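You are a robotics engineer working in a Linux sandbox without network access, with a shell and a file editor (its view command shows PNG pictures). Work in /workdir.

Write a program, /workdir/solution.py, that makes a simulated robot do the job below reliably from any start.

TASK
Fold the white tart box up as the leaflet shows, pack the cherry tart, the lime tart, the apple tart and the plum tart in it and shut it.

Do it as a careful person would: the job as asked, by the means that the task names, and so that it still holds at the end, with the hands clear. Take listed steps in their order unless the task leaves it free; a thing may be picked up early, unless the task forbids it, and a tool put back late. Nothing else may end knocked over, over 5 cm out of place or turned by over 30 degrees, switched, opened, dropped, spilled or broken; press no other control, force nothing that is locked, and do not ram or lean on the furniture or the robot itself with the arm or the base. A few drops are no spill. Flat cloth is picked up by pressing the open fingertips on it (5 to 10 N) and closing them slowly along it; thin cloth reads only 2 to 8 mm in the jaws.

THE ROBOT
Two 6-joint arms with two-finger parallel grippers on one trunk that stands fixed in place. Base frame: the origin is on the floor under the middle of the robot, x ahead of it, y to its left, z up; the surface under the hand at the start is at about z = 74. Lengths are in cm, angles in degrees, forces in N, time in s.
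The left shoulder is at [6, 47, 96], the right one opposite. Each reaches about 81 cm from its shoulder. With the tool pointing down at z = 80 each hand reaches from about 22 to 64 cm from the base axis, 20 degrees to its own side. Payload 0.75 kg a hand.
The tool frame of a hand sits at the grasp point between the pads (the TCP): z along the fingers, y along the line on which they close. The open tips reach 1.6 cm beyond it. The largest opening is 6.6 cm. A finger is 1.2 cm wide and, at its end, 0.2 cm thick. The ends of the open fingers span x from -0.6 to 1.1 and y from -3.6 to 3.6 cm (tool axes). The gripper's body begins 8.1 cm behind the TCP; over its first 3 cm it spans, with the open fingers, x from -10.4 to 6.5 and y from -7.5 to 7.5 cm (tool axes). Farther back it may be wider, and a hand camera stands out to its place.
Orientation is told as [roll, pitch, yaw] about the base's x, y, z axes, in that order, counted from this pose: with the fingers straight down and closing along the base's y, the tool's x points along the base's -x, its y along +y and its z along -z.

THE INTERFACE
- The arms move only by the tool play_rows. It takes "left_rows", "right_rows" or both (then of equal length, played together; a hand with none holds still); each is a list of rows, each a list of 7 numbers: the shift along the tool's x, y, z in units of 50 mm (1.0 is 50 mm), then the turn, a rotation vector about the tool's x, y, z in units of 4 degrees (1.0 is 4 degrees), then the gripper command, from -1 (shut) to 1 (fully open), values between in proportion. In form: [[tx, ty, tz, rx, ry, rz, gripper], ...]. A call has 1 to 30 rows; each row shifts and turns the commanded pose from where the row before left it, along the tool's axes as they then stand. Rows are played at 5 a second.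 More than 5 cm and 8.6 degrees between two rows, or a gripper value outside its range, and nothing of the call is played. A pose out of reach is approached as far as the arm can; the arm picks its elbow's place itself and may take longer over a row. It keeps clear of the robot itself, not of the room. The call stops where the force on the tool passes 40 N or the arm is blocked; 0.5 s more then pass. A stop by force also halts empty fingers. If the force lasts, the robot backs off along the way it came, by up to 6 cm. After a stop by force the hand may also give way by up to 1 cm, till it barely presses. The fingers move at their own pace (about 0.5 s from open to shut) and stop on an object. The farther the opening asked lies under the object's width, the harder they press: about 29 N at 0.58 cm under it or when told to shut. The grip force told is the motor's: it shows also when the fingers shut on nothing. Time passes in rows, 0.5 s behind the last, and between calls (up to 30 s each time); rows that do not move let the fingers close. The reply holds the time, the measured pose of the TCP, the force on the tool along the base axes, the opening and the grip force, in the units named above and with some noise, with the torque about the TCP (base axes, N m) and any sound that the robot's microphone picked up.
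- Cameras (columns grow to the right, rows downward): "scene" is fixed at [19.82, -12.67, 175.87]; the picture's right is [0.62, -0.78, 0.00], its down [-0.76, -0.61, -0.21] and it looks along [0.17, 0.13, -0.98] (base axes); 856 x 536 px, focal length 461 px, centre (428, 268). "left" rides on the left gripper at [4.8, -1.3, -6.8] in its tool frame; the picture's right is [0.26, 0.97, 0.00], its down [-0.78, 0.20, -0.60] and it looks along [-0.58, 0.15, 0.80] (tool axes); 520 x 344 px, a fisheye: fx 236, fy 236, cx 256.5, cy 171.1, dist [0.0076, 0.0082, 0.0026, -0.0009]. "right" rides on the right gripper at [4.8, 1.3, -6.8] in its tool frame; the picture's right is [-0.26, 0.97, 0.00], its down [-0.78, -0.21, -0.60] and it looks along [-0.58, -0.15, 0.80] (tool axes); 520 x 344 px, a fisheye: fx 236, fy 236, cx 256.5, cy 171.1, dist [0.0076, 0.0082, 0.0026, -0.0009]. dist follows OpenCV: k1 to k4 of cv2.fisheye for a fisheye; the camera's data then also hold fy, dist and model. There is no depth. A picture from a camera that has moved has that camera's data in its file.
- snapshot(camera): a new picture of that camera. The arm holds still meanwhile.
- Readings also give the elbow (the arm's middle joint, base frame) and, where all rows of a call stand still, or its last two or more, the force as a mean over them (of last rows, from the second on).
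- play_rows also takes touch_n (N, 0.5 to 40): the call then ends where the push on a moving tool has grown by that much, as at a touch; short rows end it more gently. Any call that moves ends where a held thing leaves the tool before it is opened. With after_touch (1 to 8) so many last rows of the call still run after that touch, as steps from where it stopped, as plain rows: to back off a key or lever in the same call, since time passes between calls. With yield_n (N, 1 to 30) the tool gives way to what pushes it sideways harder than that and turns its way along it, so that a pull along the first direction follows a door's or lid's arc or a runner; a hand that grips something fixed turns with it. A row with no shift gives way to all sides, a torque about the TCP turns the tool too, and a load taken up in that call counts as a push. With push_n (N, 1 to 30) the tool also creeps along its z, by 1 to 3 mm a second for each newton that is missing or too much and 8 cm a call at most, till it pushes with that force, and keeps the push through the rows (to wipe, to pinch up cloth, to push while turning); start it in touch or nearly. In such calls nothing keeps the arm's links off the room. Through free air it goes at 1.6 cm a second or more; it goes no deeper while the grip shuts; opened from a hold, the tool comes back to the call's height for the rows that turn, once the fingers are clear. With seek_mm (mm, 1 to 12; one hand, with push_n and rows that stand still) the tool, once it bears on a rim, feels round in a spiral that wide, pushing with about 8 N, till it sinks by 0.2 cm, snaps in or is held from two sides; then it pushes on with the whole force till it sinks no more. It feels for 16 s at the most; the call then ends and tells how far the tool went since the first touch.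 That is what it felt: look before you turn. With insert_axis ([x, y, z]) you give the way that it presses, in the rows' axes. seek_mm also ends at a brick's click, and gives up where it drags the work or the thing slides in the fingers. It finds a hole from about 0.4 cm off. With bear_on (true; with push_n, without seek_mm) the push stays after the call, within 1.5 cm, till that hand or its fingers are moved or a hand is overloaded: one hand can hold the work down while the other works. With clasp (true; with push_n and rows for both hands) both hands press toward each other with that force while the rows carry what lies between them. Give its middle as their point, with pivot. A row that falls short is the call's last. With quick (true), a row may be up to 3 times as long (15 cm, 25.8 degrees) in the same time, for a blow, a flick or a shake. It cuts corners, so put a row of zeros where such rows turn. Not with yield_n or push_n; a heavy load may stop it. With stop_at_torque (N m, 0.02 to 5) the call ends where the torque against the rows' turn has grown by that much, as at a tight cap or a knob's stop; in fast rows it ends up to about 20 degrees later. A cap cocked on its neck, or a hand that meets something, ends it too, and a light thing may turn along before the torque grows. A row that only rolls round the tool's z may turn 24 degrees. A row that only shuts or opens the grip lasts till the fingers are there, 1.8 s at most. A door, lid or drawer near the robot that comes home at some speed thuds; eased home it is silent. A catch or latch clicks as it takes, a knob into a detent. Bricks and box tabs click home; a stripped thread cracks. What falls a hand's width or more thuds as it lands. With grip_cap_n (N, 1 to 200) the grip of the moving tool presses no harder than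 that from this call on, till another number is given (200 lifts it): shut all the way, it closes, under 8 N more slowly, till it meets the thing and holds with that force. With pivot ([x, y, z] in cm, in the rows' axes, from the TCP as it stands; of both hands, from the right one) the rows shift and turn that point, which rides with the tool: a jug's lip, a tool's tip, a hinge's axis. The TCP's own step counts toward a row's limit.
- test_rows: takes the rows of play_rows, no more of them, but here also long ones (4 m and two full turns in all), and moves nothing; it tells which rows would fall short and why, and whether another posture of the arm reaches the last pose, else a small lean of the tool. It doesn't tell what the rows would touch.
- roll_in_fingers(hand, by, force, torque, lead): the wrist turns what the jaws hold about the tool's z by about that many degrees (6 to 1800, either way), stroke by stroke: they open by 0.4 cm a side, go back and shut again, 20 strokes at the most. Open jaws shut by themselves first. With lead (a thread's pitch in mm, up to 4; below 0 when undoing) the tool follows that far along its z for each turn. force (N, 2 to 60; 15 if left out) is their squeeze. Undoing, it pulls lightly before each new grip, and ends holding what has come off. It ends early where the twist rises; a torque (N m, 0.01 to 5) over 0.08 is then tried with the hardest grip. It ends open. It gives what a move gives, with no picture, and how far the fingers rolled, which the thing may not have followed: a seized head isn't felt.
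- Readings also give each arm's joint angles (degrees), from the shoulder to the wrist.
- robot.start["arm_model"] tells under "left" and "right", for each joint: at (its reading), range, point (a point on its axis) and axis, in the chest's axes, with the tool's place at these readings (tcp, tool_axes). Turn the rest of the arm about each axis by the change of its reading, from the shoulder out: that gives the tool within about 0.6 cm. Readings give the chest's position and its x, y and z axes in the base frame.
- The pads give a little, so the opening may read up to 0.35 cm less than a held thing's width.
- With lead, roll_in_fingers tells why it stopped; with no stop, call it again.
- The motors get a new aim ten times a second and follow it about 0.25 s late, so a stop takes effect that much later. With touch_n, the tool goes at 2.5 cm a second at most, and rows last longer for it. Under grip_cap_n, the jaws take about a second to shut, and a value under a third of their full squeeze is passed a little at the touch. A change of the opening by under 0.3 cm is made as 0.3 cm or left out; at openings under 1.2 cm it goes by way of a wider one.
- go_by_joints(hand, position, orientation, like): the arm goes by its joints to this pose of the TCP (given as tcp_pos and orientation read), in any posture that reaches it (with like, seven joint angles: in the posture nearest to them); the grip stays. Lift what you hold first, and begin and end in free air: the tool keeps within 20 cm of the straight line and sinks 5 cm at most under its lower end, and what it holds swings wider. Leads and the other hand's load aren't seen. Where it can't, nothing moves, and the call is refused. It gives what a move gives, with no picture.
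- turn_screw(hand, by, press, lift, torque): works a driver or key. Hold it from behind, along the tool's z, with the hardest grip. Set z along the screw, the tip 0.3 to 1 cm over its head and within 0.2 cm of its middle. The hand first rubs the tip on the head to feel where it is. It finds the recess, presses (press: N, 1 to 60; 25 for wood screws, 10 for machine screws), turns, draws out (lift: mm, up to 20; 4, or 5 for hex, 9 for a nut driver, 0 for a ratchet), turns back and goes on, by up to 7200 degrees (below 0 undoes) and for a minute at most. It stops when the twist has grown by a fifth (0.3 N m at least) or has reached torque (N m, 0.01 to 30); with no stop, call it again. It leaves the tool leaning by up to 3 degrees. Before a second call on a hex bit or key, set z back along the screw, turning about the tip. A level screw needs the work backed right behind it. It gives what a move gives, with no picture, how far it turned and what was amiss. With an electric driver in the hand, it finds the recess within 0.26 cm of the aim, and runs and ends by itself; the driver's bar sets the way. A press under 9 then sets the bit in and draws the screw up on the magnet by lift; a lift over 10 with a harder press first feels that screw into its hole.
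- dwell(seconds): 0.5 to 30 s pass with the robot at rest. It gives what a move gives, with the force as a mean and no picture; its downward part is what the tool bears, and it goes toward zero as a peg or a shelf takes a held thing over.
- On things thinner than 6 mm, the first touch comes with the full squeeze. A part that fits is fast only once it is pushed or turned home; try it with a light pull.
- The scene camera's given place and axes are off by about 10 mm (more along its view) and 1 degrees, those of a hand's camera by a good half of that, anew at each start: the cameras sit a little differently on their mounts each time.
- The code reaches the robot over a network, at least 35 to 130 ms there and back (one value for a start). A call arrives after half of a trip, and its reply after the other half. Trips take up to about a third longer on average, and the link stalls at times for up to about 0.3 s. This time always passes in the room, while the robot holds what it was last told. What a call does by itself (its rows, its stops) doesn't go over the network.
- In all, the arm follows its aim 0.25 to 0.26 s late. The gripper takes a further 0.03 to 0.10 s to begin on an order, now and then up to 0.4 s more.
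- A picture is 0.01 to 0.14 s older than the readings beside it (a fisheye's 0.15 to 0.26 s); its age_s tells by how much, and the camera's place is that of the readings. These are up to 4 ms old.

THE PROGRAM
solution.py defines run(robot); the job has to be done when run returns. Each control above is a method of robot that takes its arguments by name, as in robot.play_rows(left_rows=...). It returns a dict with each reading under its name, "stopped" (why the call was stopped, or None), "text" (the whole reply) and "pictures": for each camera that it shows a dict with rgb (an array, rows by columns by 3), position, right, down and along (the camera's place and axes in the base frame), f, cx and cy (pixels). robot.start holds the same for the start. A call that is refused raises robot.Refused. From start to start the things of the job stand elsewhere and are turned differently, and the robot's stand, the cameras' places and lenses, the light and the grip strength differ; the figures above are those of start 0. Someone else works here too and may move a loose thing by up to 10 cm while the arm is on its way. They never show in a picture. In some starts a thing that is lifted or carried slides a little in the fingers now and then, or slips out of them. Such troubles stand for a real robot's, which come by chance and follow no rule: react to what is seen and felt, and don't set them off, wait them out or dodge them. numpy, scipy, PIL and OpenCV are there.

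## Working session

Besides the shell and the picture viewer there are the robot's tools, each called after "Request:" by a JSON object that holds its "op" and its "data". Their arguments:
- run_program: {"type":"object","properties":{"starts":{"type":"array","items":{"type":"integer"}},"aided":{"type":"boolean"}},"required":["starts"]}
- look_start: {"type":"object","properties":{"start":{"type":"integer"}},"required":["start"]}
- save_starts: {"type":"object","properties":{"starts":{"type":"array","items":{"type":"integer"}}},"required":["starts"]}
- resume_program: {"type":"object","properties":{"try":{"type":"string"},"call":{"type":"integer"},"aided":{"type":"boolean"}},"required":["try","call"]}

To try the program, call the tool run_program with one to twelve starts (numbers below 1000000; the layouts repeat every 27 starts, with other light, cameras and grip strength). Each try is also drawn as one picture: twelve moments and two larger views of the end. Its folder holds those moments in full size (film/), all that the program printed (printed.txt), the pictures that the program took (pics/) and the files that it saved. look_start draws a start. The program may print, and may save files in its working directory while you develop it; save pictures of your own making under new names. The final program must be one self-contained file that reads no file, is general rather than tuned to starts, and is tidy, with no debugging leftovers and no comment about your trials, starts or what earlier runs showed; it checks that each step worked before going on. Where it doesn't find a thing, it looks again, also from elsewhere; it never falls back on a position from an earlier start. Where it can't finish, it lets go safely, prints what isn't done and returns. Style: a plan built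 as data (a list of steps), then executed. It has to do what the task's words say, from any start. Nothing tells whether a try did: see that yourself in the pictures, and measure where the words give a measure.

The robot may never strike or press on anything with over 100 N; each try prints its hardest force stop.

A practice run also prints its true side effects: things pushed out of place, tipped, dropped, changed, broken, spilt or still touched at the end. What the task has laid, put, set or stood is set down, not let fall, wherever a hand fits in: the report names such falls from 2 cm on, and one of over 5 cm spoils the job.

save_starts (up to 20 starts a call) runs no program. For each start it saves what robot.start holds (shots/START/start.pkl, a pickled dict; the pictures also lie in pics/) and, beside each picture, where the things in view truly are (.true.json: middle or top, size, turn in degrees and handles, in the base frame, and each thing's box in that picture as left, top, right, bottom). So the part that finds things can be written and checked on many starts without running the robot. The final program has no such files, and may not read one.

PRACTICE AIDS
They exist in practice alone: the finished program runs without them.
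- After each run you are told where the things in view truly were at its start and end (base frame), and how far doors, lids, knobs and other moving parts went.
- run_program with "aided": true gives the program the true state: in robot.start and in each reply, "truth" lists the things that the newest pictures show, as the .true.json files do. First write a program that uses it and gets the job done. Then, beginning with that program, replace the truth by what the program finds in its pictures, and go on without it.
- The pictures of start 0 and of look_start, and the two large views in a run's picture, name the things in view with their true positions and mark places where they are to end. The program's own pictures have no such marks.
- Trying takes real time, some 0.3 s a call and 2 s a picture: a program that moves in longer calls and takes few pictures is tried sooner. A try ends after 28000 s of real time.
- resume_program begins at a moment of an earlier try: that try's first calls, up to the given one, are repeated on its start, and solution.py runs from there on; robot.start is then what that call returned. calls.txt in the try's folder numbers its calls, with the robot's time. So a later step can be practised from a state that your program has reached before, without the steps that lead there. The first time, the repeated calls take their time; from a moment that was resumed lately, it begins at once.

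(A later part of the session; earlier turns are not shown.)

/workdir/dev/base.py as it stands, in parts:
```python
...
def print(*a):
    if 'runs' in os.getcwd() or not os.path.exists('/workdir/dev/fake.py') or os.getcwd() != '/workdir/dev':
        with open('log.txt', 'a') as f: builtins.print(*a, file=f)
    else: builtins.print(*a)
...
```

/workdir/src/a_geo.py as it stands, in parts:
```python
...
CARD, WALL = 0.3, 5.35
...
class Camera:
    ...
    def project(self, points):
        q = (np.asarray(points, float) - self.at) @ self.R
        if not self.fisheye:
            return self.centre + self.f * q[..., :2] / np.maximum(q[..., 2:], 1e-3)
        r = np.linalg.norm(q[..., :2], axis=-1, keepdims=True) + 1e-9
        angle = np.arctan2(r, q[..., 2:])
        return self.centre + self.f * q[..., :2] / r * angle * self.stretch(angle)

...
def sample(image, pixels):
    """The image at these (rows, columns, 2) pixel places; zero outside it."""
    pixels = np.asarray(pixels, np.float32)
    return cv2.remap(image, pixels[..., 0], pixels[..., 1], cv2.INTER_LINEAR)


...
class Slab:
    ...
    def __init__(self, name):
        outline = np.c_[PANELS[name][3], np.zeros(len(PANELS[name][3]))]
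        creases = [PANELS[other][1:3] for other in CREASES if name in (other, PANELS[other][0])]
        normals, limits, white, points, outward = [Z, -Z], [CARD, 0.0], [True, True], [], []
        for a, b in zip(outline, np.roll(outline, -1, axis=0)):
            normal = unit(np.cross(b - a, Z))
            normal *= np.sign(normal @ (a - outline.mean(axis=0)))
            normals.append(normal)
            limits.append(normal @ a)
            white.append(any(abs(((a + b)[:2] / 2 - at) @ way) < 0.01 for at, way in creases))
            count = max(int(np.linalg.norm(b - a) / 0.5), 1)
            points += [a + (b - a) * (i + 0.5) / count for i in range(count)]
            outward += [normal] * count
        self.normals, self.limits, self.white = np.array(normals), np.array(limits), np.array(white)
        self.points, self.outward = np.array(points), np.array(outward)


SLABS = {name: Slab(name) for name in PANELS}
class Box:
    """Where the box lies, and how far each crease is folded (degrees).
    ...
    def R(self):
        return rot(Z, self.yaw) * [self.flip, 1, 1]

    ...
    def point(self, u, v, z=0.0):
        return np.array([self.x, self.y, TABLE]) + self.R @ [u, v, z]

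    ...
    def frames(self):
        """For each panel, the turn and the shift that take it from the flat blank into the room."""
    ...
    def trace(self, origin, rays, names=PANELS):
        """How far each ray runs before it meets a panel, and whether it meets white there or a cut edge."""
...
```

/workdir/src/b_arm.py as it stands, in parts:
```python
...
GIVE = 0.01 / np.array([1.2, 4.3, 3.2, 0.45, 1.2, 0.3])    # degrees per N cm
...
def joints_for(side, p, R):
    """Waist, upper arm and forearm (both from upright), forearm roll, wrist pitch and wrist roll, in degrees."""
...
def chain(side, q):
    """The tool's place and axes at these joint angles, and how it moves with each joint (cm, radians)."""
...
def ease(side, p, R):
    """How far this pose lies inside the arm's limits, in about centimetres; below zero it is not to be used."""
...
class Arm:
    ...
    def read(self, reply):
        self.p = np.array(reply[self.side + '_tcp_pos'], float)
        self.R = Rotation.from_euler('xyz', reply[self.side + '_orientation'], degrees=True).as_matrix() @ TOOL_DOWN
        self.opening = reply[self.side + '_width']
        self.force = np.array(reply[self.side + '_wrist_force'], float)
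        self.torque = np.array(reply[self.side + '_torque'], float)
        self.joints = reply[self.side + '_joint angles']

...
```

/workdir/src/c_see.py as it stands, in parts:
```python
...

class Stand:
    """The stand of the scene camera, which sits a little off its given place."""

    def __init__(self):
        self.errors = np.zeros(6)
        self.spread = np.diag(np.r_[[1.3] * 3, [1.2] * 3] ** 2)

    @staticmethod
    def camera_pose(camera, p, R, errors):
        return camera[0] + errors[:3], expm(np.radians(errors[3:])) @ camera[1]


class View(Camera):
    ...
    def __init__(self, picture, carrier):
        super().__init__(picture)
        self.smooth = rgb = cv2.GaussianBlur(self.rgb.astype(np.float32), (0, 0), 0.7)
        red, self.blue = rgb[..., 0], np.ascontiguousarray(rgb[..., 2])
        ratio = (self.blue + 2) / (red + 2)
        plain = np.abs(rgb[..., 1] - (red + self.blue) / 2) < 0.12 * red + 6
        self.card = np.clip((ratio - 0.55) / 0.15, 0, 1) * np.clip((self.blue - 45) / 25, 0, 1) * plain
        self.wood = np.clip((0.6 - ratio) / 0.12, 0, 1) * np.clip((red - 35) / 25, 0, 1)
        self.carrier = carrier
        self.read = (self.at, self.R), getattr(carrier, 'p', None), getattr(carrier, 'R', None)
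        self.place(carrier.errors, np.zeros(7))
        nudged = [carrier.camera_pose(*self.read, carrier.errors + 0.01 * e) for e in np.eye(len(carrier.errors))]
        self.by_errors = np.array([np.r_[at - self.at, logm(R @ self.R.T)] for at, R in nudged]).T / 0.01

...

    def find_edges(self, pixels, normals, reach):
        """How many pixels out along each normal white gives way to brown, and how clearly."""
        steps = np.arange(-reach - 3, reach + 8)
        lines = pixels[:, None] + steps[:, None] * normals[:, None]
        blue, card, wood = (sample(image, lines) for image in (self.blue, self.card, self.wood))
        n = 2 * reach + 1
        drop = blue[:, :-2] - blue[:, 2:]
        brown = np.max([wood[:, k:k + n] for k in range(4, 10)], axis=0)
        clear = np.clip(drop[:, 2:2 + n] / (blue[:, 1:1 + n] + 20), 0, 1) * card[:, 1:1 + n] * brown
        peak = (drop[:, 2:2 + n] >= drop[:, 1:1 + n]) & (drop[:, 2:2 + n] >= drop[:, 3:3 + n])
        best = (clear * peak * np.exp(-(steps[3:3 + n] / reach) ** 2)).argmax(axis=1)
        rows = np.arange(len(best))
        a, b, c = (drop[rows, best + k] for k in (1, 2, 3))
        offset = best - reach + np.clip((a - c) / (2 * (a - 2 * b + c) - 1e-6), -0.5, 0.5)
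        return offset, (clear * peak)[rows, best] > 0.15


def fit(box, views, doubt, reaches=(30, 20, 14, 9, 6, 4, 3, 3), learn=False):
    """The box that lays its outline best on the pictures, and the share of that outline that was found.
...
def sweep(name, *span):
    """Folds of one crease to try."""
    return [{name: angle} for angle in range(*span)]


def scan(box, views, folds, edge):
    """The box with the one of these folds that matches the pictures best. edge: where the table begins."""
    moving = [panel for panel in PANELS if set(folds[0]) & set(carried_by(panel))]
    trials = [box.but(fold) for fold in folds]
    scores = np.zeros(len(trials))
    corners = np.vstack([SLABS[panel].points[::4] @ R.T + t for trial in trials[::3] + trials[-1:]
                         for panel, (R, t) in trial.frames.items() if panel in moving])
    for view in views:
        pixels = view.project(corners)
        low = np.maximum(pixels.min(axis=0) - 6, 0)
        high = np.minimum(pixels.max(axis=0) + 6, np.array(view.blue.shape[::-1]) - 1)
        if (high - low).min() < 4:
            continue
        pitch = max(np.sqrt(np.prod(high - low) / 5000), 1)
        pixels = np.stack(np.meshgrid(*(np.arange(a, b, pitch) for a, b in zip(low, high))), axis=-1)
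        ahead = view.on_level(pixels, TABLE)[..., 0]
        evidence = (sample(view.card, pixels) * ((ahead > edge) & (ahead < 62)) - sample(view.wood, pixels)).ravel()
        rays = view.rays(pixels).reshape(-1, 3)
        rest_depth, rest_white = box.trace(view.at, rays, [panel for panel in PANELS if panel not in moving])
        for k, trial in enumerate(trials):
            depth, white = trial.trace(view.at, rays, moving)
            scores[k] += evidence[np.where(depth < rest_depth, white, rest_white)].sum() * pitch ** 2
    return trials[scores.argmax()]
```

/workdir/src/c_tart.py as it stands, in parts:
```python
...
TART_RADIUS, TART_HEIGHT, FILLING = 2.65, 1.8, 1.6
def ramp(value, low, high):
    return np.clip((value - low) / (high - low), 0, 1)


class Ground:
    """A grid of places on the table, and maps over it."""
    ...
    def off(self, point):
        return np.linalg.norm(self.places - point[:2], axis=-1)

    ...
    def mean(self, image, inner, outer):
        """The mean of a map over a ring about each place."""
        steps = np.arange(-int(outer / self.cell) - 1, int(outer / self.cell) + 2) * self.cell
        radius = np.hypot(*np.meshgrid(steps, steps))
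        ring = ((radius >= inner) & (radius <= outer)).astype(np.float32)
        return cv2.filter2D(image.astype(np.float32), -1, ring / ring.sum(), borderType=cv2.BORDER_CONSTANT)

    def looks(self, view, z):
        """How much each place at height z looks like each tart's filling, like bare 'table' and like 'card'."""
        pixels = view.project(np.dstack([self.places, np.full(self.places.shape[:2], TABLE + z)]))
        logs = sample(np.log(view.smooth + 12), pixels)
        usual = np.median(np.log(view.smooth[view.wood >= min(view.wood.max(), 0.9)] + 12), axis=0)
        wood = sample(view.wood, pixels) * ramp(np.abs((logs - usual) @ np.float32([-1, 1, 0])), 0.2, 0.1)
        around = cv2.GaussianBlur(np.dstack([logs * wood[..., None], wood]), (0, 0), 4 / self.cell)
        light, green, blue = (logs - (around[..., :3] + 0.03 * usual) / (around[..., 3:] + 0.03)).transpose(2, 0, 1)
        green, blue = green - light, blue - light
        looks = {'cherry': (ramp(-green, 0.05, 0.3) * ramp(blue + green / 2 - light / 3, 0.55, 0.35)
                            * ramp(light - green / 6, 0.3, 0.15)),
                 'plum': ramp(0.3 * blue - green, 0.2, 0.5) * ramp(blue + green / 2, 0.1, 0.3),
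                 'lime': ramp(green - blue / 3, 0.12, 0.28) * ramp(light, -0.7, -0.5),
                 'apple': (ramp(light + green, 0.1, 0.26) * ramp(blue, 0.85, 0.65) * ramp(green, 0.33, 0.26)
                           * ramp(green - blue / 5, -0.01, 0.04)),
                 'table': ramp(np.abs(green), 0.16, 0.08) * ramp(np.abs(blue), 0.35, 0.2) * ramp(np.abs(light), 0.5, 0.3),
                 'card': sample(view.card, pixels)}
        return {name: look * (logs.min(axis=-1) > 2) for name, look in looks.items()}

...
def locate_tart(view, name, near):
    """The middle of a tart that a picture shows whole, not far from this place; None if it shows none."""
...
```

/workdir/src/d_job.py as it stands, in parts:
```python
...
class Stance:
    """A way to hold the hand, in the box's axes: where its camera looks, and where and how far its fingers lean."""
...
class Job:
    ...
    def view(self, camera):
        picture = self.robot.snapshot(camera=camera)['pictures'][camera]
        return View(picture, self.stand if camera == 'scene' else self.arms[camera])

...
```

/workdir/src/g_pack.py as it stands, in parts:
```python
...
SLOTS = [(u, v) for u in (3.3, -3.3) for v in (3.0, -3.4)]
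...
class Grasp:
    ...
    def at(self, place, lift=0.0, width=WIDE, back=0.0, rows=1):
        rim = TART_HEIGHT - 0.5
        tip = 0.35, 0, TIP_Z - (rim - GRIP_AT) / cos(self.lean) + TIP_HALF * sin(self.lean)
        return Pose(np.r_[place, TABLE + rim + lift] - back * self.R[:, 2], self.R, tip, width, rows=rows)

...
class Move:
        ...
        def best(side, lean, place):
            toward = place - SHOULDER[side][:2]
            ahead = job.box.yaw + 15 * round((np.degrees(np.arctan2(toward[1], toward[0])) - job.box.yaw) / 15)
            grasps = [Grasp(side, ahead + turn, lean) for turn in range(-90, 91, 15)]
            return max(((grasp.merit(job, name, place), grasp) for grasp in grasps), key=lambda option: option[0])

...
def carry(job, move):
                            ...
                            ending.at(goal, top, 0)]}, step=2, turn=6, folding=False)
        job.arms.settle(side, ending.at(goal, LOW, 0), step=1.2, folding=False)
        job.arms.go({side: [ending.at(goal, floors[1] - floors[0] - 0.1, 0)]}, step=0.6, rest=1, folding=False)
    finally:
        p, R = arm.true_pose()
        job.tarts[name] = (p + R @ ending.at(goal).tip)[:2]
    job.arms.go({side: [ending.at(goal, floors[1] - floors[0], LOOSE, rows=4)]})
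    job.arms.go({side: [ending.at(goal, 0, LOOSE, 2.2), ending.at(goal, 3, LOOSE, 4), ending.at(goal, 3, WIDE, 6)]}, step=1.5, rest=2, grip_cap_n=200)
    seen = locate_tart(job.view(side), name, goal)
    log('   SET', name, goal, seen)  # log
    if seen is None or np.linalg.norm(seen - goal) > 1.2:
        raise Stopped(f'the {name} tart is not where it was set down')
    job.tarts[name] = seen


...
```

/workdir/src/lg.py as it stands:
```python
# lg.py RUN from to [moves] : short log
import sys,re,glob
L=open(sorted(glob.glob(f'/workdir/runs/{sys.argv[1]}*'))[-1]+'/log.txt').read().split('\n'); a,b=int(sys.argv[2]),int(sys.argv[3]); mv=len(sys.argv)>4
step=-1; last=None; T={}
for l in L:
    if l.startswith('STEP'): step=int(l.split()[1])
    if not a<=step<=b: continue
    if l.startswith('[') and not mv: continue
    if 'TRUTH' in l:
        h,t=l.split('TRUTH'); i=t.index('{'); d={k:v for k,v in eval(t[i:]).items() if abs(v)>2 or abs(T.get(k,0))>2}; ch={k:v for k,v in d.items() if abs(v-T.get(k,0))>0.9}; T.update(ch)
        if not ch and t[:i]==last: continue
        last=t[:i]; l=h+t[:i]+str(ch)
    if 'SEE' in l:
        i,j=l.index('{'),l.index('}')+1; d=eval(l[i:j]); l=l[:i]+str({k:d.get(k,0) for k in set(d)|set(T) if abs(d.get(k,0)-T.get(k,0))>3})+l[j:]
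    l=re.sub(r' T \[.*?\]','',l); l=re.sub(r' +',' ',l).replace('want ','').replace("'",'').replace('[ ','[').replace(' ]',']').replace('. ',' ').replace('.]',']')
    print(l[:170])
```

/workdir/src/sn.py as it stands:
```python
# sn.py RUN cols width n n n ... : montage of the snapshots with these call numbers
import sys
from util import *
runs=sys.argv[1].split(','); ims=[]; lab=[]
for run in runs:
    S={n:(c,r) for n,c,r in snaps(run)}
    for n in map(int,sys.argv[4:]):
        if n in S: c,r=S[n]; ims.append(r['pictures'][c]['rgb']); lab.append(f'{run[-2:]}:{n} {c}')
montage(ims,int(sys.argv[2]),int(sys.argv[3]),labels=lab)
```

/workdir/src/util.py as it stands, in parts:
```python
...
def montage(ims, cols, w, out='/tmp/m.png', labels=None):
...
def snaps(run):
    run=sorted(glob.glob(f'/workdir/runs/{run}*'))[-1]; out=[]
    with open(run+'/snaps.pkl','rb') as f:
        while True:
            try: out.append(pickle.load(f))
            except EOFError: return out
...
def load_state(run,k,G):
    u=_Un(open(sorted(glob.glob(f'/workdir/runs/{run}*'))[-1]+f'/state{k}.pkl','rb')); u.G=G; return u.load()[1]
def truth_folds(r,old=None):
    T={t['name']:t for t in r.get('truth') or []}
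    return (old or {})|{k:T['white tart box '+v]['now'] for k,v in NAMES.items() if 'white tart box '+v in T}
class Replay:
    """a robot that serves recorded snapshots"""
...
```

```bash
cd /workdir/src; python3 sn.py 058_start0 4 400 263 265 267 269 271 274 283 284; cp /tmp/m.png /tmp/m1.png; python3 lg.py 049_start19 11 12 1; python3 lg.py 048_start19 10 10 1; ls ../runs/058_start0 ../runs/058_start0/film ../pics ../dev
```

```text
(1600, 528)
STEP 11 after call 184 t=350 top []
[185] t=355 r [-5.5 7.75 8] off [0 0.03 0.19] r [0.1 -0.1 -0.2] F [-2 -8 1] w 0.0 gf 21.8
 [186] right ([38.1, -1.0, 74.2], -5.0, 0) {front: 90.5, rim: 59.2, inner: 120.2, side+: 87.8, side-: 87.8, front ear+: 90.0, front ear-: 90.0, back ear+: 92.0, back ear-
[187] t=357 l [3 7.3 1.5] off [-0.04 0.15 0.18] r [0.1 -0.4 0] F [5 -5 2] w 1.02 gf 4.5
 [188] right ([38.1, -0.9, 74.1], -5.0, 0) {rim: 56.9}
[189] t=359 r [-5.5 7.75 5.6] off [-0.21 -0.02 0.16] r [0.1 0 -0.1] F [0 -1 8] w 0.0 gf 22.0
 [190] right ([38.1, -0.9, 74.3], -5.0, 1) {rim: 58.0}
[191] t=360 r [-5.5 7.75 5.6] off [-0.2 -0.02 0.13] r [0.4 0.4 -0.4] F [1 -0 15] w 0.0 gf 21.9
 [192] right ([38.1, -0.9, 74.3], -5.0, 1) {rim: 59.6, inner: 119.0}
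 !! [heard: click, click]
[193] t=362 r [-5.5 7.75 5.6] off [-0.16 -0.2 -0.07] r [0.3 0.9 -0.8] F [1 -1 21] w 0.0 gf 21.5
 [194] right ([38.1, -0.9, 74.2], -5.0, 0) {rim: 80.4, inner: 100.0, side+: 88.8, side-: 88.8}
[195] t=364 r [-5.5 7.75 5.6] off [-0.16 -0.26 -0.1] r [0.3 1.2 -1.1] F [1 1 27] w 0.0 gf 21.9
 [196] right ([38.1, -0.9, 74.2], -5.0, 0) {rim: 83.6, inner: 96.9}
[197] t=366 r [-5.5 7.75 5.6] off [-0.17 -0.32 -0.14] r [0.5 1.6 -1.6] F [3 6 32] w 0.0 gf 22.1
 [198] right ([38.1, -0.9, 74.2], -5.0, 0) {rim: 89.7, inner: 90.8}
[199] t=367 l [3 7.3 1.5] off [-0.07 0.28 0.08] r [0.1 -0.4 0.2] F [-1 1 -0] w 0.84 gf 31.8
[201] t=368 l [3 6.5 1.5] off [-0.15 0.37 0.08] r [0.4 -0.1 0.2] F [0 -0 -1] w 2.64 gf 0.2
 [202] right ([38.1, -0.9, 74.2], -5.0, 0) {rim: 92.3, inner: 88.1}
[203] t=370 r [-5.5 7.75 8] off [0.03 -0.1 -0.25] r [-0.2 0.2 0.1] F [0 0 -2] w 0.0 gf 22.0
 [204] right ([38.1, -0.9, 74.2], -5.0, 0) {front: 89.4}
STEP 12 after call 204 t=370

STEP 10 after call 170 t=326 roll_front []
[171] t=330 l [0.45 16.62 10.4] off [-0.14 -0.04 -0.1] r [0.1 0.1 -0] F [-5 2 2] w 6.57 gf 0.0
[172] t=334 l [0 10.34 5.57] off [0.18 -0.18 0.23] r [-0.7 -0.2 0.7] F [-1 6 3] w 6.57 gf 0.1
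[173] t=337 l [3 13.02 1.27] off [-0.24 -0.01 -0.1] r [-0.1 0 0.1] F [-5 3 2] w 6.57 gf 0.1
[174] t=338 l [3 8.88 4.29] off [-0.3 -0.27 -0.09] r [-0.5 0.3 0.7] F [-6 7 1] w 6.6 gf 1.5
 [175] right ([38.1, -1.0, 74.1], -5.0, 0) {front: 86.3, rim: 3.0, inner: 64.5, side+: 81.0, side-: 85.2, front ear+: 90.1, front ear-: 93.5, back ear+: 92.1, back ear-: 
[176] t=340 l [3 4.4 3.6] off [0.18 0.04 0.46] r [-0.3 -0.4 0.1] F [-6 5 10] w 4.11 gf 0.2
[177] t=342 l [3 6 2] off [0.21 -0.54 1.31] r [-1.2 -0.9 -0] F [-6 6 18] w 3.39 gf 27.4
 [178] right ([38.1, -1.0, 74.1], -5.0, 0) {front: 89.5, rim: 19.7, inner: 112.3, side+: 83.2, front ear-: 90.9}
[179] t=344 l [3 7.3 1.3] off [0.23 -0.44 1.94] r [-0.8 -1.4 -0.1] F [-2 0 22] w 2.04 gf 29.3
 [180] right ([38.1, -1.0, 74.1], -5.0, 0) {rim: 32.3, inner: 118.9, side+: 85.7, front ear-: 89.6}
[181] t=346 l [3 5.66 2] off [-0.09 0.12 -0.15] r [0.3 0.2 0.2] F [-7 7 1] w 2.67 gf 3.4
[182] t=348 l [3 7.3 1.3] off [-0.05 0.16 0.43] r [0.3 -0.2 0.1] F [1 -2 8] w 0.81 gf 30.5
 [183] right ([38.1, -1.0, 74.1], -5.0, 0) {front: 90.5, rim: 57.8, inner: 121.5, side+: 87.6, side-: 87.6}
[184] t=350 l [3 7.3 1.5] off [-0.05 0.17 0.23] r [0.2 -0.3 0] F [2 -3 2] w 0.81 gf 30.8
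../dev:
avg.png
base.py
bot.py
bot0.py
e1.py
e10.py
e11.py
e12.py
e13.py
e14.py
e15.py
e16.py
e17.py
e18.py
e2.py
e3.py
e4.py
e5.py
e6.py
e7.py
e8.py
e9.py
fake.py
kin.py
log.pkl
mk.sh
mont.py
ortho.py
shape.py
state.pkl
tartfeat.pkl
tipcal.py

../pics:

../runs/058_start0:
calls.txt
film
film.png
log.txt
pics
printed.txt
room26.png
snaps.pkl
solution.py
state0.pkl
state1.pkl
state10.pkl
state11.pkl
state12.pkl
state13.pkl
state14.pkl
state15.pkl
state16.pkl
state17.pkl
state18.pkl
state19.pkl
state2.pkl
state20.pkl
state21.pkl
state3.pkl
state4.pkl
state5.pkl
state6.pkl
state7.pkl
state8.pkl
state9.pkl

../runs/058_start0/film:
00_0s.png
01_26s.png
02_66s.png
03_103s.png
04_148s.png
05_211s.png
06_300s.png
07_416s.png
08_575s.png
09_673s.png
10_790s.png
11_847s.png
```

View /tmp/m1.png

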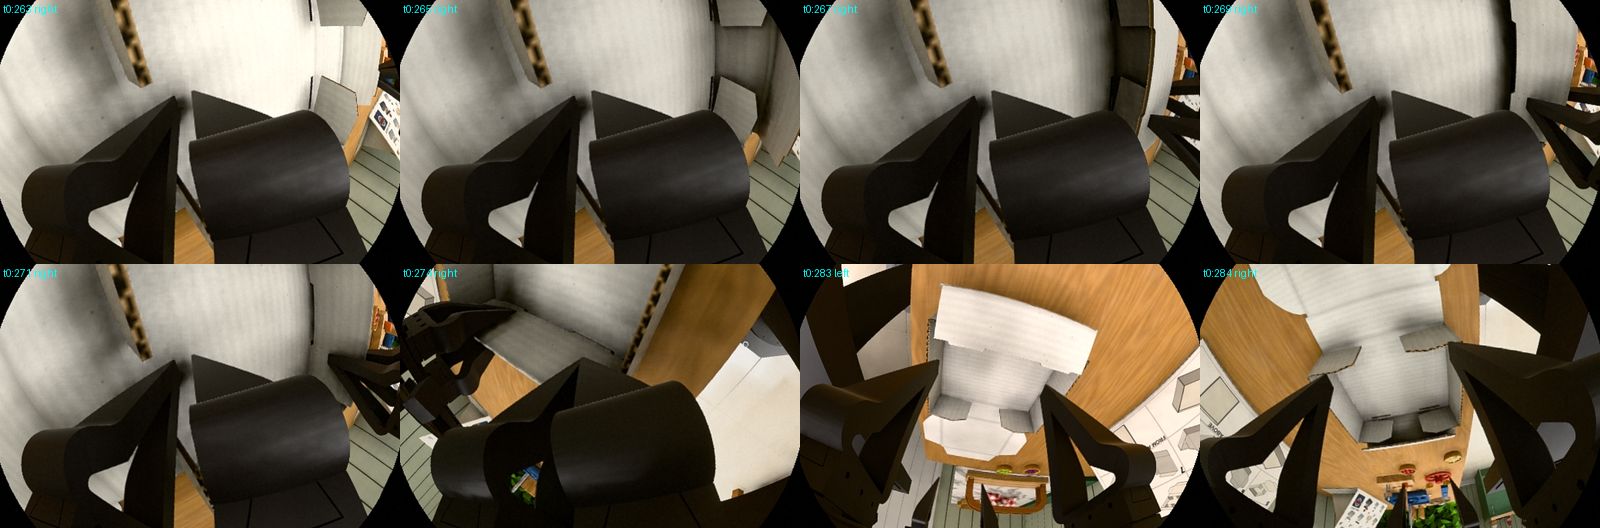

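```bash
cd /workdir/src; python3 - <<'E'
import re
s=open('c_see.py').read()
s=s.replace('''        self.carrier = carrier
        self.read =''','''        filled = cv2.morphologyEx(self.blue, cv2.MORPH_CLOSE, np.ones((9, 9)))
        on_card = cv2.morphologyEx(self.card, cv2.MORPH_CLOSE, np.ones((9, 9)))
        self.cut = cv2.GaussianBlur(np.clip(((filled - self.blue) / (filled + 10) - 0.1) / 0.3, 0, 1) * on_card, (0, 0), 1.5)
        self.carrier = carrier
        self.read =''')
s=s.replace('''    def find_edges(self''','''    def along_cuts(self, box, names):
        """The length, in pixels, over which dark lines on white lie where these panels show their cut edges."""
        points, along = [], []
        for name in names:
            (R, t), slab = box.frames[name], SLABS[name]
            places = (slab.points[slab.cut] + CARD / 2 * Z) @ R.T + t
            outward = slab.outward[slab.cut] @ R.T
            shown = ((self.at - places) * outward).sum(axis=1) > 0
            points.append(places[shown])
            along.append(np.cross(outward[shown], R[:, 2]))
        points, along = np.vstack(points), np.vstack(along)
        if not len(points):
            return 0.0
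        pixels, reach = self.project(points), np.linalg.norm(points - self.at, axis=1)
        seen = box.trace(self.at, (points - self.at) / reach[:, None])[0] > reach - 0.3
        return (sample(self.cut, [pixels])[0] * seen) @ np.linalg.norm(self.project(points + 0.5 * along) - pixels, axis=1)

    def find_edges(self''')
s=s.replace('''rest_white)].sum() * pitch ** 2
''','''rest_white)].sum() * pitch ** 2
            scores[k] += CUT_WORTH * view.along_cuts(trial, moving)
    if SHOW: print(np.round(scores - scores.min()).astype(int))  # dev
''')
s=s.replace('''class Stand:''','''CUT_WORTH = 12    # so many pixels of white are worth one pixel's length of a cut edge
SHOW = 0  # dev


class Stand:''')
open('c_see.py','w').write(s)
s=open('a_geo.py').read()
s=s.replace("normals, limits, white, points, outward = [Z, -Z], [CARD, 0.0], [True, True], [], []","normals, limits, white, points, outward, cut = [Z, -Z], [CARD, 0.0], [True, True], [], [], []")
s=s.replace("""            outward += [normal] * count
""","""            outward += [normal] * count
            cut += [not white[-1]] * count
""")
s=s.replace("self.points, self.outward = np.array(points), np.array(outward)","self.points, self.outward, self.cut = np.array(points), np.array(outward), np.array(cut)")
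open('a_geo.py','w').write(s)
E
cat > t28.py <<'E'
# t28.py RUN step n1 n2 : scan test for ears with recorded pictures
import sys
from util import *
import c_see
from g_pack import *
np.set_printoptions(precision=2, suppress=True, linewidth=250)
def views(run,k,ns):
    job=load_state(run,k,globals()); S={n:(n,c,r) for n,c,r in snaps(run)}; R=Replay(job,[S[n] for n in ns])
    V=[job.view(S[n][1]) for n in ns]; T={}
    for n in sorted(S):
        if n<=max(ns): T=truth_folds(S[n][2],T)
    b=[t for t in S[ns[0]][2]['truth'] if t['name']=='white tart box'][0]
    return job,V,T,b
if __name__=='__main__':
  for run,k,ns in (('058_start21',6,(248,249)),('058_start15',6,(232,233)),('058_start21',6,(230,231)),('058_start15',6,(256,257))):
    job,V,T,b=views(run,k,ns)
    box=Box(b['centre'][0],b['centre'][1],job.box.yaw+(b['yaw']-job.box.yaw+90)%180-90,job.box.fold)
    box,sh=fit(box,V,{'place':1,'yaw':2,'side+':2,'side-':2})
    for w in (0,12):
        c_see.CUT_WORTH=w; c_see.SHOW=1
        for e in '+-': r=scan(box,V,sweep('front ear'+e,-48,116,6),job.edge); print(run,w,e,r.fold['front ear'+e])
    montage([np.uint8(np.dstack([v.cut]*3)*255) for v in V],2,700) if ns[0]==248 else 0
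E
python3 t28.py
```

```text
[ 164  134   79   41    5    0   35  123  419  659  893 1121 1380 1567 1712 1830 1918 1973 1889 1884 1934 1966 2011 2031 2044 2017 1989 1975]
058_start21 0 + 96
[601 581 565 529 481 406 254  36   0  30 190 332 396 396 446 393 365 369 377 398 469 443 445 515 543 518 498 495]
058_start21 0 - -48
[ 164  134   79   41    5    0   35  123  421  681  907 1122 1380 1568 1713 1831 1920 2002 1910 1899 2012 2056 2145 2290 2409 2108 2055 2034]
058_start21 12 + 96
[601 589 582 538 484 407 254  36   0  71 197 334 400 410 484 414 380 382 426 484 597 526 500 708 840 640 605 596]
058_start21 12 - 96
(1400, 463)
[  43    0    2    6   17   32   95  204  495  733  947 1174 1409 1567 1676 1766 1838 1818 1779 1796 1833 1867 1890 1908 1899 1856 1862 1838]
058_start15 0 + 90
[415 404 391 361 314 248 119   0 117 129 210 287 304 300 318 270 262 286 276 318 334 321 328 383 362 348 344 349]
058_start15 0 - -48
[  43    0    2    6   17   32   95  204  497  756  954 1175 1410 1569 1678 1769 1846 1843 1792 1829 1915 1953 2014 2192 2085 1917 1921 1892]
058_start15 12 + 90
[414 402 391 368 327 263 120   0 117 147 283 391 427 440 485 415 392 414 442 525 556 515 533 844 680 514 470 461]
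058_start15 12 - 90
[  72  279  509  777 1112 1516 1944 2387 2462 2137 1804 1495 1183  893  639  429  269  130   29   41   89   62   55   20   22   41   16    0]
058_start21 0 + 0
[340 344 342 359 387 443 591 881 878 805 701 553 366 190  95  26   4   0   6  63  88  51  49  70  89  98 111 112]
058_start21 0 - -6
[  18  225  455  723 1057 1461 1890 2332 2423 2141 1795 1453 1139  845  590  377  215   78    0    3  177  141  148   56   38   60   56   27]
058_start21 12 + 0
[302 311 321 350 386 463 642 974 902 797 751 598 357 157  66  19  10   0  30 182 232 119  80  88 109 125 147 163]
058_start21 12 - -6
[  46   19    0    7    2   27   88  190  480  704  917 1148 1393 1573 1702 1793 1878 1872 1826 1835 1870 1892 1912 1933 1926 1892 1887 1870]
058_start15 0 + 90
[259 259 260 259 257 253 257 249 330 333 307 250 151 108  46  24   8   0  52  78  58  31  35  58 126  70  68  67]
058_start15 0 - 6
[  46   19    0    7    3   27   88  190  481  727  926 1148 1393 1574 1703 1795 1883 1899 1836 1857 1937 1971 2026 2222 2120 1964 1956 1932]
058_start15 12 + 90
[140 135 134 132 133 134 143 131 231 250 300 182  97 102  48  33   3   0 123 228 180 108  95 171 544 204  65  33]
058_start15 12 - 96
```

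View /tmp/m.png

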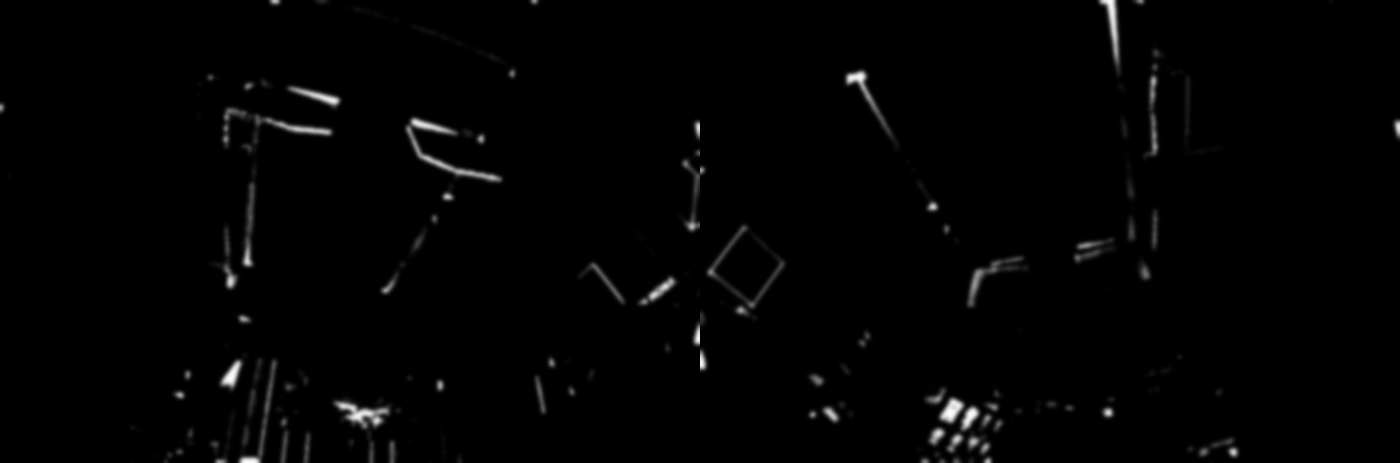

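```bash
cd /workdir/src; sed -i 's/^CUT_WORTH = 12/CUT_WORTH = 25/; s/(ahead > edge) \& (ahead < 62)/(ahead > edge + 1) \& (ahead < 62)/' c_see.py; python3 t28.py | grep -v '^\[' | grep ' 12 '; python3 lg.py 058_start19 10 12 | grep -v TRUTH | head -40; python3 - <<'E'
from util import *
print([(n,c) for n,c,r in snaps('058_start19') if 247<n<320])
print([(n,c) for n,c,r in snaps('058_start0') if 284<n<350])
E
```

```text
058_start21 12 + 96
058_start21 12 - 96
058_start15 12 + 90
058_start15 12 - 90
058_start21 12 + 0
058_start21 12 - -6
058_start15 12 + 90
058_start15 12 - 96
STEP 10 after call 247 t=393 pack [cherry]
 [250] left ([39.1, 3.2, 74.1], -1.0, 0) {front: 52.1, rim: 32.1, inner: 71.5, front ear+: 88.3, front ear-: 88.5}
 TART cherry left lean 0 looks -16 -46 merit 0.81 [32 31] [32.06 31.06] -> [35.99 6.55]
 [262] left ([39.3, 3.5, 74.2], -2.0, 0) {front: 41.0, rim: 33.1, side+: 81.5, side-: 83.5, back ear+: 91.8, back ear-: 92.9}
 SET cherry [35.99 6.55] [36.43 6.61]
STEP 11 after call 262 t=420 pack [lime]
 TART lime right lean 0 looks 59 59 merit 0.72 [36.75 -37.04] [36.74 -37.03] -> [35.87 0.15]
 [276] right ([39.2, 3.5, 74.1], -2.0, 0) {side-: 79.3}
 SET lime [35.87 0.15] [35.83 0.27]
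STEP 12 after call 276 t=446 pack [apple]
 TART apple left lean 0 looks -31 -46 merit 0.88 [50 27.75] [49.99 27.79] -> [42.58 6.42]
 SET apple [42.58 6.42] None
 RETRY the apple tart is not where it was set down
 TART apple left lean 0 looks -46 -46 merit 0.86 [42.5 6.36] None -> [42.58 6.42]
 TARTS {cherry: array([36.43, 6.61]), lime: array([35.83, 0.27]), apple: array([42.75, 6.25]), plum: array([62.75, -30.75])} {apple: 3.8, plum: 6.0}
 TART apple left lean 0 looks -46 -46 merit 0.68 [42.75 6.25] None -> [42.58 6.42]
 TARTS {cherry: array([36.43, 6.61]), lime: array([35.83, 0.27]), apple: array([42.75, 6.25]), plum: array([62.75, -30.75])} {apple: 3.9, plum: 6.1}
 TART apple left lean 0 looks -46 -46 merit 0.68 [42.75 6.25] None -> [42.58 6.42]
 TARTS {cherry: array([36.43, 6.61]), lime: array([35.83, 0.27]), apple: array([42.75, 6.25]), plum: array([62.75, -31])} {apple: 3.9, plum: 6.5}
 TART apple left lean 0 looks -46 -46 merit 0.68 [42.75 6.25] None -> [42.58 6.42]
 TARTS {cherry: array([36.43, 6.61]), lime: array([35.83, 0.27]), apple: array([42.75, 6.25]), plum: array([62.75, -30.75])} {apple: 3.8, plum: 6.3}
 TART apple left lean 0 looks -46 -46 merit 0.68 [42.75 6.25] None -> [42.58 6.42]
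 TARTS {cherry: array([36.43, 6.61]), lime: array([35.83, 0.27]), apple: array([42.75, 6.25]), plum: array([62.75, -31])} {apple: 4.1, plum: 6.0}
 TART apple left lean 0 looks -46 -46 merit 0.68 [42.75 6.25] None -> [42.58 6.42]
 TARTS {cherry: array([36.43, 6.61]), lime: array([35.83, 0.27]), apple: array([42.75, 6.25]), plum: array([62.75, -30.75])} {apple: 3.8, plum: 6.0}
 RETRY the apple tart is not where it was seen
FAILED the apple tart is not where it was seen

[(250, 'left'), (253, 'left'), (262, 'left'), (265, 'right'), (268, 'right'), (276, 'right'), (279, 'left'), (282, 'left'), (292, 'left'), (299, 'left'), (301, 'scene'), (302, 'left'), (303, 'right'), (305, 'scene'), (306, 'left'), (307, 'right'), (309, 'scene'), (310, 'left'), (311, 'right'), (314, 'left'), (316, 'scene'), (317, 'left'), (318, 'right')]
[(287, 'left'), (291, 'left'), (299, 'left'), (302, 'right'), (305, 'right'), (314, 'right'), (317, 'left'), (319, 'left'), (328, 'left'), (331, 'right'), (335, 'right'), (345, 'right'), (348, 'left'), (349, 'right')]
```

```bash
cd /workdir/src; python3 - <<'E'
from util import *
A={n:r['pictures'][c]['rgb'] for n,c,r in snaps('058_start19')}; B={n:r['pictures'][c]['rgb'] for n,c,r in snaps('058_start0')}
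montage([A[262],A[276],A[292],A[299],B[314],B[328],B[345],B[348]],4,400)
E
```

```text
(1600, 528)
```

View /tmp/m.png

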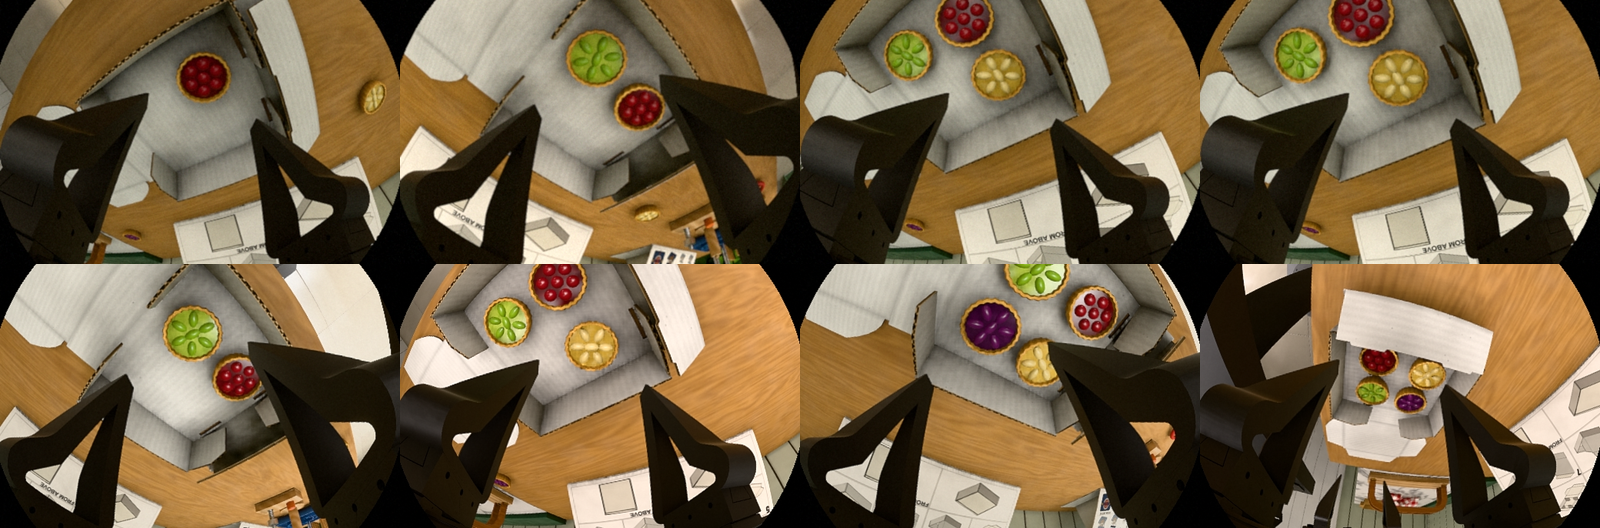

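```bash
cd /workdir/src; python3 - <<'E'
s=open('c_tart.py').read()
s=s.replace("""                 'card': sample(view.card, pixels)}""","""                 'card': sample(view.card, pixels),
                 'colour': ramp(np.ptp(logs, axis=-1), 0.35, 0.6)}""")
s=s.replace("like bare 'table' and like 'card'.","like bare 'table' or 'card', or has 'colour'.")
s+='''

def locate_on_card(view, near):
    """The middle of whichever tart stands on white card at about this place; None if the picture shows none."""
    ground = Ground(near - 6, near + 6, 0.125)
    colour = ground.looks(view, FILLING)['colour']
    likeness = (ground.mean(colour, 0, 2.5) - ground.mean(colour, 2.8, 3.3)) * (ground.off(near) < 2)
    if SHOW: print(likeness.max())  # dev
    return ground.best(likeness) if likeness.max() > 0.4 else None
'''
open('c_tart.py','w').write(s)
s=open('g_pack.py').read()
s=s.replace("    seen = locate_tart(job.view(side), name, goal)\n","    seen = locate_on_card(job.view(side), goal) if floors[1] else locate_tart(job.view(side), name, goal)\n")
open('g_pack.py','w').write(s)
E
cat > t29.py <<'E'
from t28 import *
import c_tart; c_tart.SHOW=1
for run,k,n in (('058_start19',10,262),('058_start19',11,276),('058_start19',12,292),('058_start0',10,299),('058_start0',11,314),('058_start0',12,328),('058_start0',13,345)):
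    job=load_state(run,k,globals()); S={m:(m,c,r) for m,c,r in snaps(run)}; Replay(job,[S[n]]); v=job.view(S[n][1])
    T={t['name']:np.array(t['centre'][:2]) for t in S[n][2]['truth'] if t['name'].endswith('tart')}
    print(run,n,{k:v for k,v in T.items() if abs(v[1])<9})
    for slot in SLOTS: p=job.box.point(*slot)[:2]; print('  ',p,end=' '); print('      ->',locate_on_card(v,p))
E
python3 t29.py | paste -sd' ' | sed 's/058_/\n058_/g; s/array//g; s/  */ /g'
```

```text
058_start19 262 {'cherry tart': ([36.2, 6.5])} [42.58 6.42] 1.0806171e-16 -> None [42.47 0.03] 3.9628794e-17 -> None [35.99 6.55] 0.9921172 -> [36.49 6.67] [35.87 0.15] 0.29441875 -> None 
058_start19 276 {'cherry tart': ([36.2, 6.5]), 'lime tart': ([35.6, -0.1])} [42.58 6.42] 0.01959276 -> None [42.47 0.03] 0.12864432 -> None [35.99 6.55] 0.8076825 -> [36.49 6.92] [35.87 0.15] 0.9971067 -> [35.74 0.27] 
058_start19 292 {'cherry tart': ([36.2, 6.5]), 'lime tart': ([35.6, -0.1]), 'apple tart': ([42.5, 6.1])} [42.58 6.42] 0.9824139 -> [42.83 6.3 ] [42.47 0.03] 0.3642996 -> None [35.99 6.55] 0.8108659 -> [36.49 6.55] [35.87 0.15] 0.9520532 -> [35.74 0.02] 
058_start0 299 {'cherry tart': ([36. , 7.4])} [42.71 6.53] 0.05009702 -> None [42.61 0.13] 4.5025714e-17 -> None [36.11 6.64] 0.99647725 -> [36.36 6.76] [36.01 0.24] 0.17986134 -> None 
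058_start0 314 {'cherry tart': ([36. , 7.4]), 'lime tart': ([36. , 0.9])} [42.71 6.53] 0.036239915 -> None [42.61 0.13] 0.07075234 -> None [36.11 6.64] 0.75458264 -> [36.49 6.89] [36.01 0.24] 0.9644431 -> [36.39 0.49] 
058_start0 328 {'cherry tart': ([36.1, 7.4]), 'lime tart': ([36.1, 1. ]), 'apple tart': ([43.1, 6.6])} [42.71 6.53] 0.96946716 -> [43.46 5.91] [42.61 0.13] 0.2732372 -> None [36.11 6.64] 0.852038 -> [36.49 6.64] [36.01 0.24] 0.8919105 -> [36.26 0.24] 
058_start0 345 {'cherry tart': ([36.1, 7.4]), 'lime tart': ([36.1, 1. ]), 'apple tart': ([43.2, 6.6]), 'plum tart': ([42.5, 0.4])} [42.71 6.53] 0.67931604 -> [43.59 6.03] [42.61 0.13] 0.9726104 -> [42.86 -0.12] [36.11 6.64] 0.6435057 -> [36.49 6.89] [36.01 0.24] 0.5243186 -> [36.76 0.74]
```

```bash
cd /workdir/src; sed -i 's/likeness.max() > 0.4 else None/likeness.max() > 0.55 else None/' c_tart.py; python3 - <<'E'
from g_pack import *
np.set_printoptions(precision=2,suppress=True)
box=Box(39,2,0)
for look,tw in ((120,30),(90,40)):
    p=Stance(box,look,tw,35).at(-5.5,7.6,5.6,0); q=joints_for('right',p.p,p.R); push=-10*Z
    give=GIVE*(np.r_[push,np.cross(p.R@p.tip,push)]@chain('right',q)[2]); P,R,_=chain('right',q+give)
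    print(look,q,P+R@p.tip-p.p-p.R@p.tip, ease('right',p.p,p.R))
E
python3 lg.py 058_start0 19 20 1
```

```text
120 [ 71.95  60.84  56.2  -35.59  41.21 -25.34] [-0.69 -1.18 -2.49] 3.312257880229443
90 [ 70.09  58.99  59.14 -30.49  34.53   1.26] [-0.63 -1.23 -2.47] 3.774983934582432
STEP 19 after call 528 t=786 shut_lid []
[529] t=790 l [1.95 8.11 8.92] off [0.07 0.08 0.06] r [-0.1 0.3 0.3] F [0 -1 2] w 0.0 gf 22.3
[529] t=790 r [-7.65 -23.18 8.66] off [0.05 0.01 0.25] r [-0.4 0.2 0.6] F [5 1 -4] w 3.0 gf 0.0
[530] t=791 l [1.5 6.8 5.2] off [-0.48 0.87 -1.91] r [2.9 -0.1 -1.1] F [1 -1 3] w 0.0 gf 22.3
[530] t=791 r [-7.65 -22.75 1.85] off [0.08 0.05 0.28] r [-0.4 0.2 0.6] F [-2 -1 4] w 3.0 gf 0.1
[531] t=796 r [-7.65 -11.55 14.45] off [-0.14 -0.14 0.59] r [0 0.1 0.3] F [-6 -8 -0] w 0.23 gf 14.8
 [532] left ([41.5, 5.1, 74.8], 6.0, 5) {front: 35.5, rim: 42.9, inner: 108.5, lid: 22.5, flap: 56.1, side+: 77.5, wing-: 90.6, front ear+: 108.0, front ear-: 108.5, back
[533] t=800 r [-7.65 -18.37 12.04] off [0.06 0.01 0.33] r [-0.4 0.3 0.4] F [1 -0 -4] w 2.54 gf 0.0
 [534] left ([41.5, 5.3, 74.1], 6.0, 0) {front: 34.3, lid: 4.9, side-: 78.1, wing-: 89.4, front ear+: 105.1, front ear-: 105.5}
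[535] t=804 r [-1.5 -31.22 6.77] off [-0.16 -0.08 0.36] r [-0.2 0.3 0.6] F [0 0 2] w 0.0 gf 14.7
 !! [the right wrist leant on something, up to 36 N, hardest press of base, trunk or arm so far: 36 N]
 !! [hardest press of base, trunk or arm so far: 36 N]
[537] t=812 r [-1.5 -5.25 10.63] off [-0.32 0.03 0.28] r [-0.2 0.2 0.7] F [-5 -4 3] w 6.4 gf 0.0
 [538] left ([41.4, 6.9, 74.1], 7.0, 0) {front: 39.0, inner: 106.1, back: 81.2, lid: 17.7, side+: 76.2, front ear+: 115.0, front ear-: 115.5}
 !! [hardest press of base, trunk or arm so far: 36 N]
[539] t=813 r [-1.5 -3.91 9.59] off [-0.34 -0.04 -0.07] r [-0.3 0.5 0.4] F [1 -1 -4] w 6.4 gf 0.1
 [540] left ([41.4, 6.9, 74.1], 7.0, 0) {back: 90.7, lid: 16.7, back ear+: 93.2, back ear-: 93.0}
 !! [hardest press of base, trunk or arm so far: 36 N]
[541] t=814 r [-1.5 -2.96 8.31] off [0.14 -0.17 0.57] r [0.1 0.2 -0.1] F [-6 -6 4] w 6.4 gf 0.1
 [542] left ([41.4, 6.9, 74.1], 7.0, 0) {back: 93.9, lid: 23.4, back ear+: 104.1, back ear-: 104.7}
 !! [hardest press of base, trunk or arm so far: 36 N]
[543] t=818 l [1.5 7.83 14.89] off [0.01 -0 0.2] r [-0.3 -0.2 -0] F [-4 5 -0] w 3.08 gf 0.1
 [544] left ([41.3, 11.7, 74.1], 3.0, 0) {inner: 70.6, back: 70.9, lid: 11.6, wing+: 93.6, front ear+: 93.6, back ear+: 91.9, back ear-: 92.1}
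 !! [hardest press of base, trunk or arm so far: 36 N]
[545] t=820 l [1.5 7.83 10.39] off [0.21 0.06 0.05] r [0.2 -0 -0] F [2 -1 2] w 3.08 gf 0.1
 !! [hardest press of base, trunk or arm so far: 36 N]
[547] t=823 l [1.5 6.01 9.16] off [-0.26 -0.26 -0.09] r [0.1 0.2 -0.2] F [2 -2 2] w 2.5 gf 0.0
 !! [hardest press of base, trunk or arm so far: 36 N]
[548] t=824 l [1.5 6.2 8.41] off [-0.1 -0.19 -0] r [-0.1 0.1 -0.2] F [0 -1 2] w 2.5 gf 0.1
 [549] right ([41.3, 11.7, 74.1], 3.0, 0) {side-: 76.5}
 !! [hardest press of base, trunk or arm so far: 36 N]
[550] t=826 l [1.5 6.69 5.86] off [-0.33 -0.16 -0] r [0.2 0.1 -0.3] F [1 -1 2] w 2.5 gf 0.0
[550] t=826 r [-1.5 -2.5 7.24] off [-0.21 -0.02 0.21] r [-0.5 0.1 0.6] F [-6 -5 1] w 6.4 gf 0.0
 [551] right ([41.3, 11.7, 74.1], 3.0, 0) {back: 76.5, lid: 13.4}
 !! [hardest press of base, trunk or arm so far: 36 N]
[552] t=827 r [-1.5 -2.31 6.51] off [-0.14 -0.08 0.29] r [-0.2 0.1 0.6] F [-5 -7 1] w 6.4 gf 0.1
 [553] right ([41.3, 11.7, 74.1], 3.0, 0) {back: 80.5}
 !! [hardest press of base, trunk or arm so far: 36 N]
[554] t=829 l [1.95 7.19 7.87] off [-0.04 -0.04 -0.04] r [-0.3 0.5 0.1] F [4 -3 -4] w 2.5 gf 0.1
 [555] left ([41.3, 11.7, 74.1], 3.0, 0) {front: 41.7, rim: 32.6, front ear-: 93.5}
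 !! [hardest press of base, trunk or arm so far: 36 N]
[556] t=831 r [-1.5 -2.2 5.35] off [-0.04 -0.2 0.37] r [-0.6 0 0.3] F [-4 -5 1] w 6.4 gf 0.0
 [557] left ([41.3, 11.7, 74.1], 3.0, 0) {back: 87.7, lid: 14.7}
 !! [hardest press of base, trunk or arm so far: 36 N]
[558] t=834 l [1.5 6 5.2] off [-0.26 0.22 -0.47] r [0.7 0.1 -0.4] F [1 -1 2] w 0.0 gf 22.5
 [559] right ([42.6, 14.8, 74.1], -5.0, 0) {back: 78.1, lid: 12.3}
 !! [hardest press of base, trunk or arm so far: 36 N]
[560] t=836 l [1.5 6 12] off [-0.05 -0.12 0.01] r [0.1 0.1 0.3] F [0 -0 -3] w 0.0 gf 22.4
[560] t=836 r [-1.5 -4 12] off [-0.34 -0.02 0.12] r [-0.3 0.4 0.7] F [7 6 -1] w 6.4 gf 0.0
 [561] right ([42.6, 14.8, 74.1], -5.0, 0) {back: 66.8, flap: 57.1}
STEP 20 after call 561 t=836 wait []
```

```bash
cd /workdir/src; python3 sn.py 058_start0 4 400 532 534 538 540 542 544 549 561; cp /tmp/m.png /tmp/m1.png; grep -n -e '^53[3-8]' ../runs/058_start0/calls.txt | cut -c1-200; cat ../runs/058_start0/printed.txt | tail -5
```

```text
(1600, 528)
533:533 800.2 s play_rows
534:534 800.3 s snapshot
535:535 804.5 s play_rows
536:536 811.1 s play_rows
537:537 811.8 s play_rows
538:538 811.9 s snapshot
```

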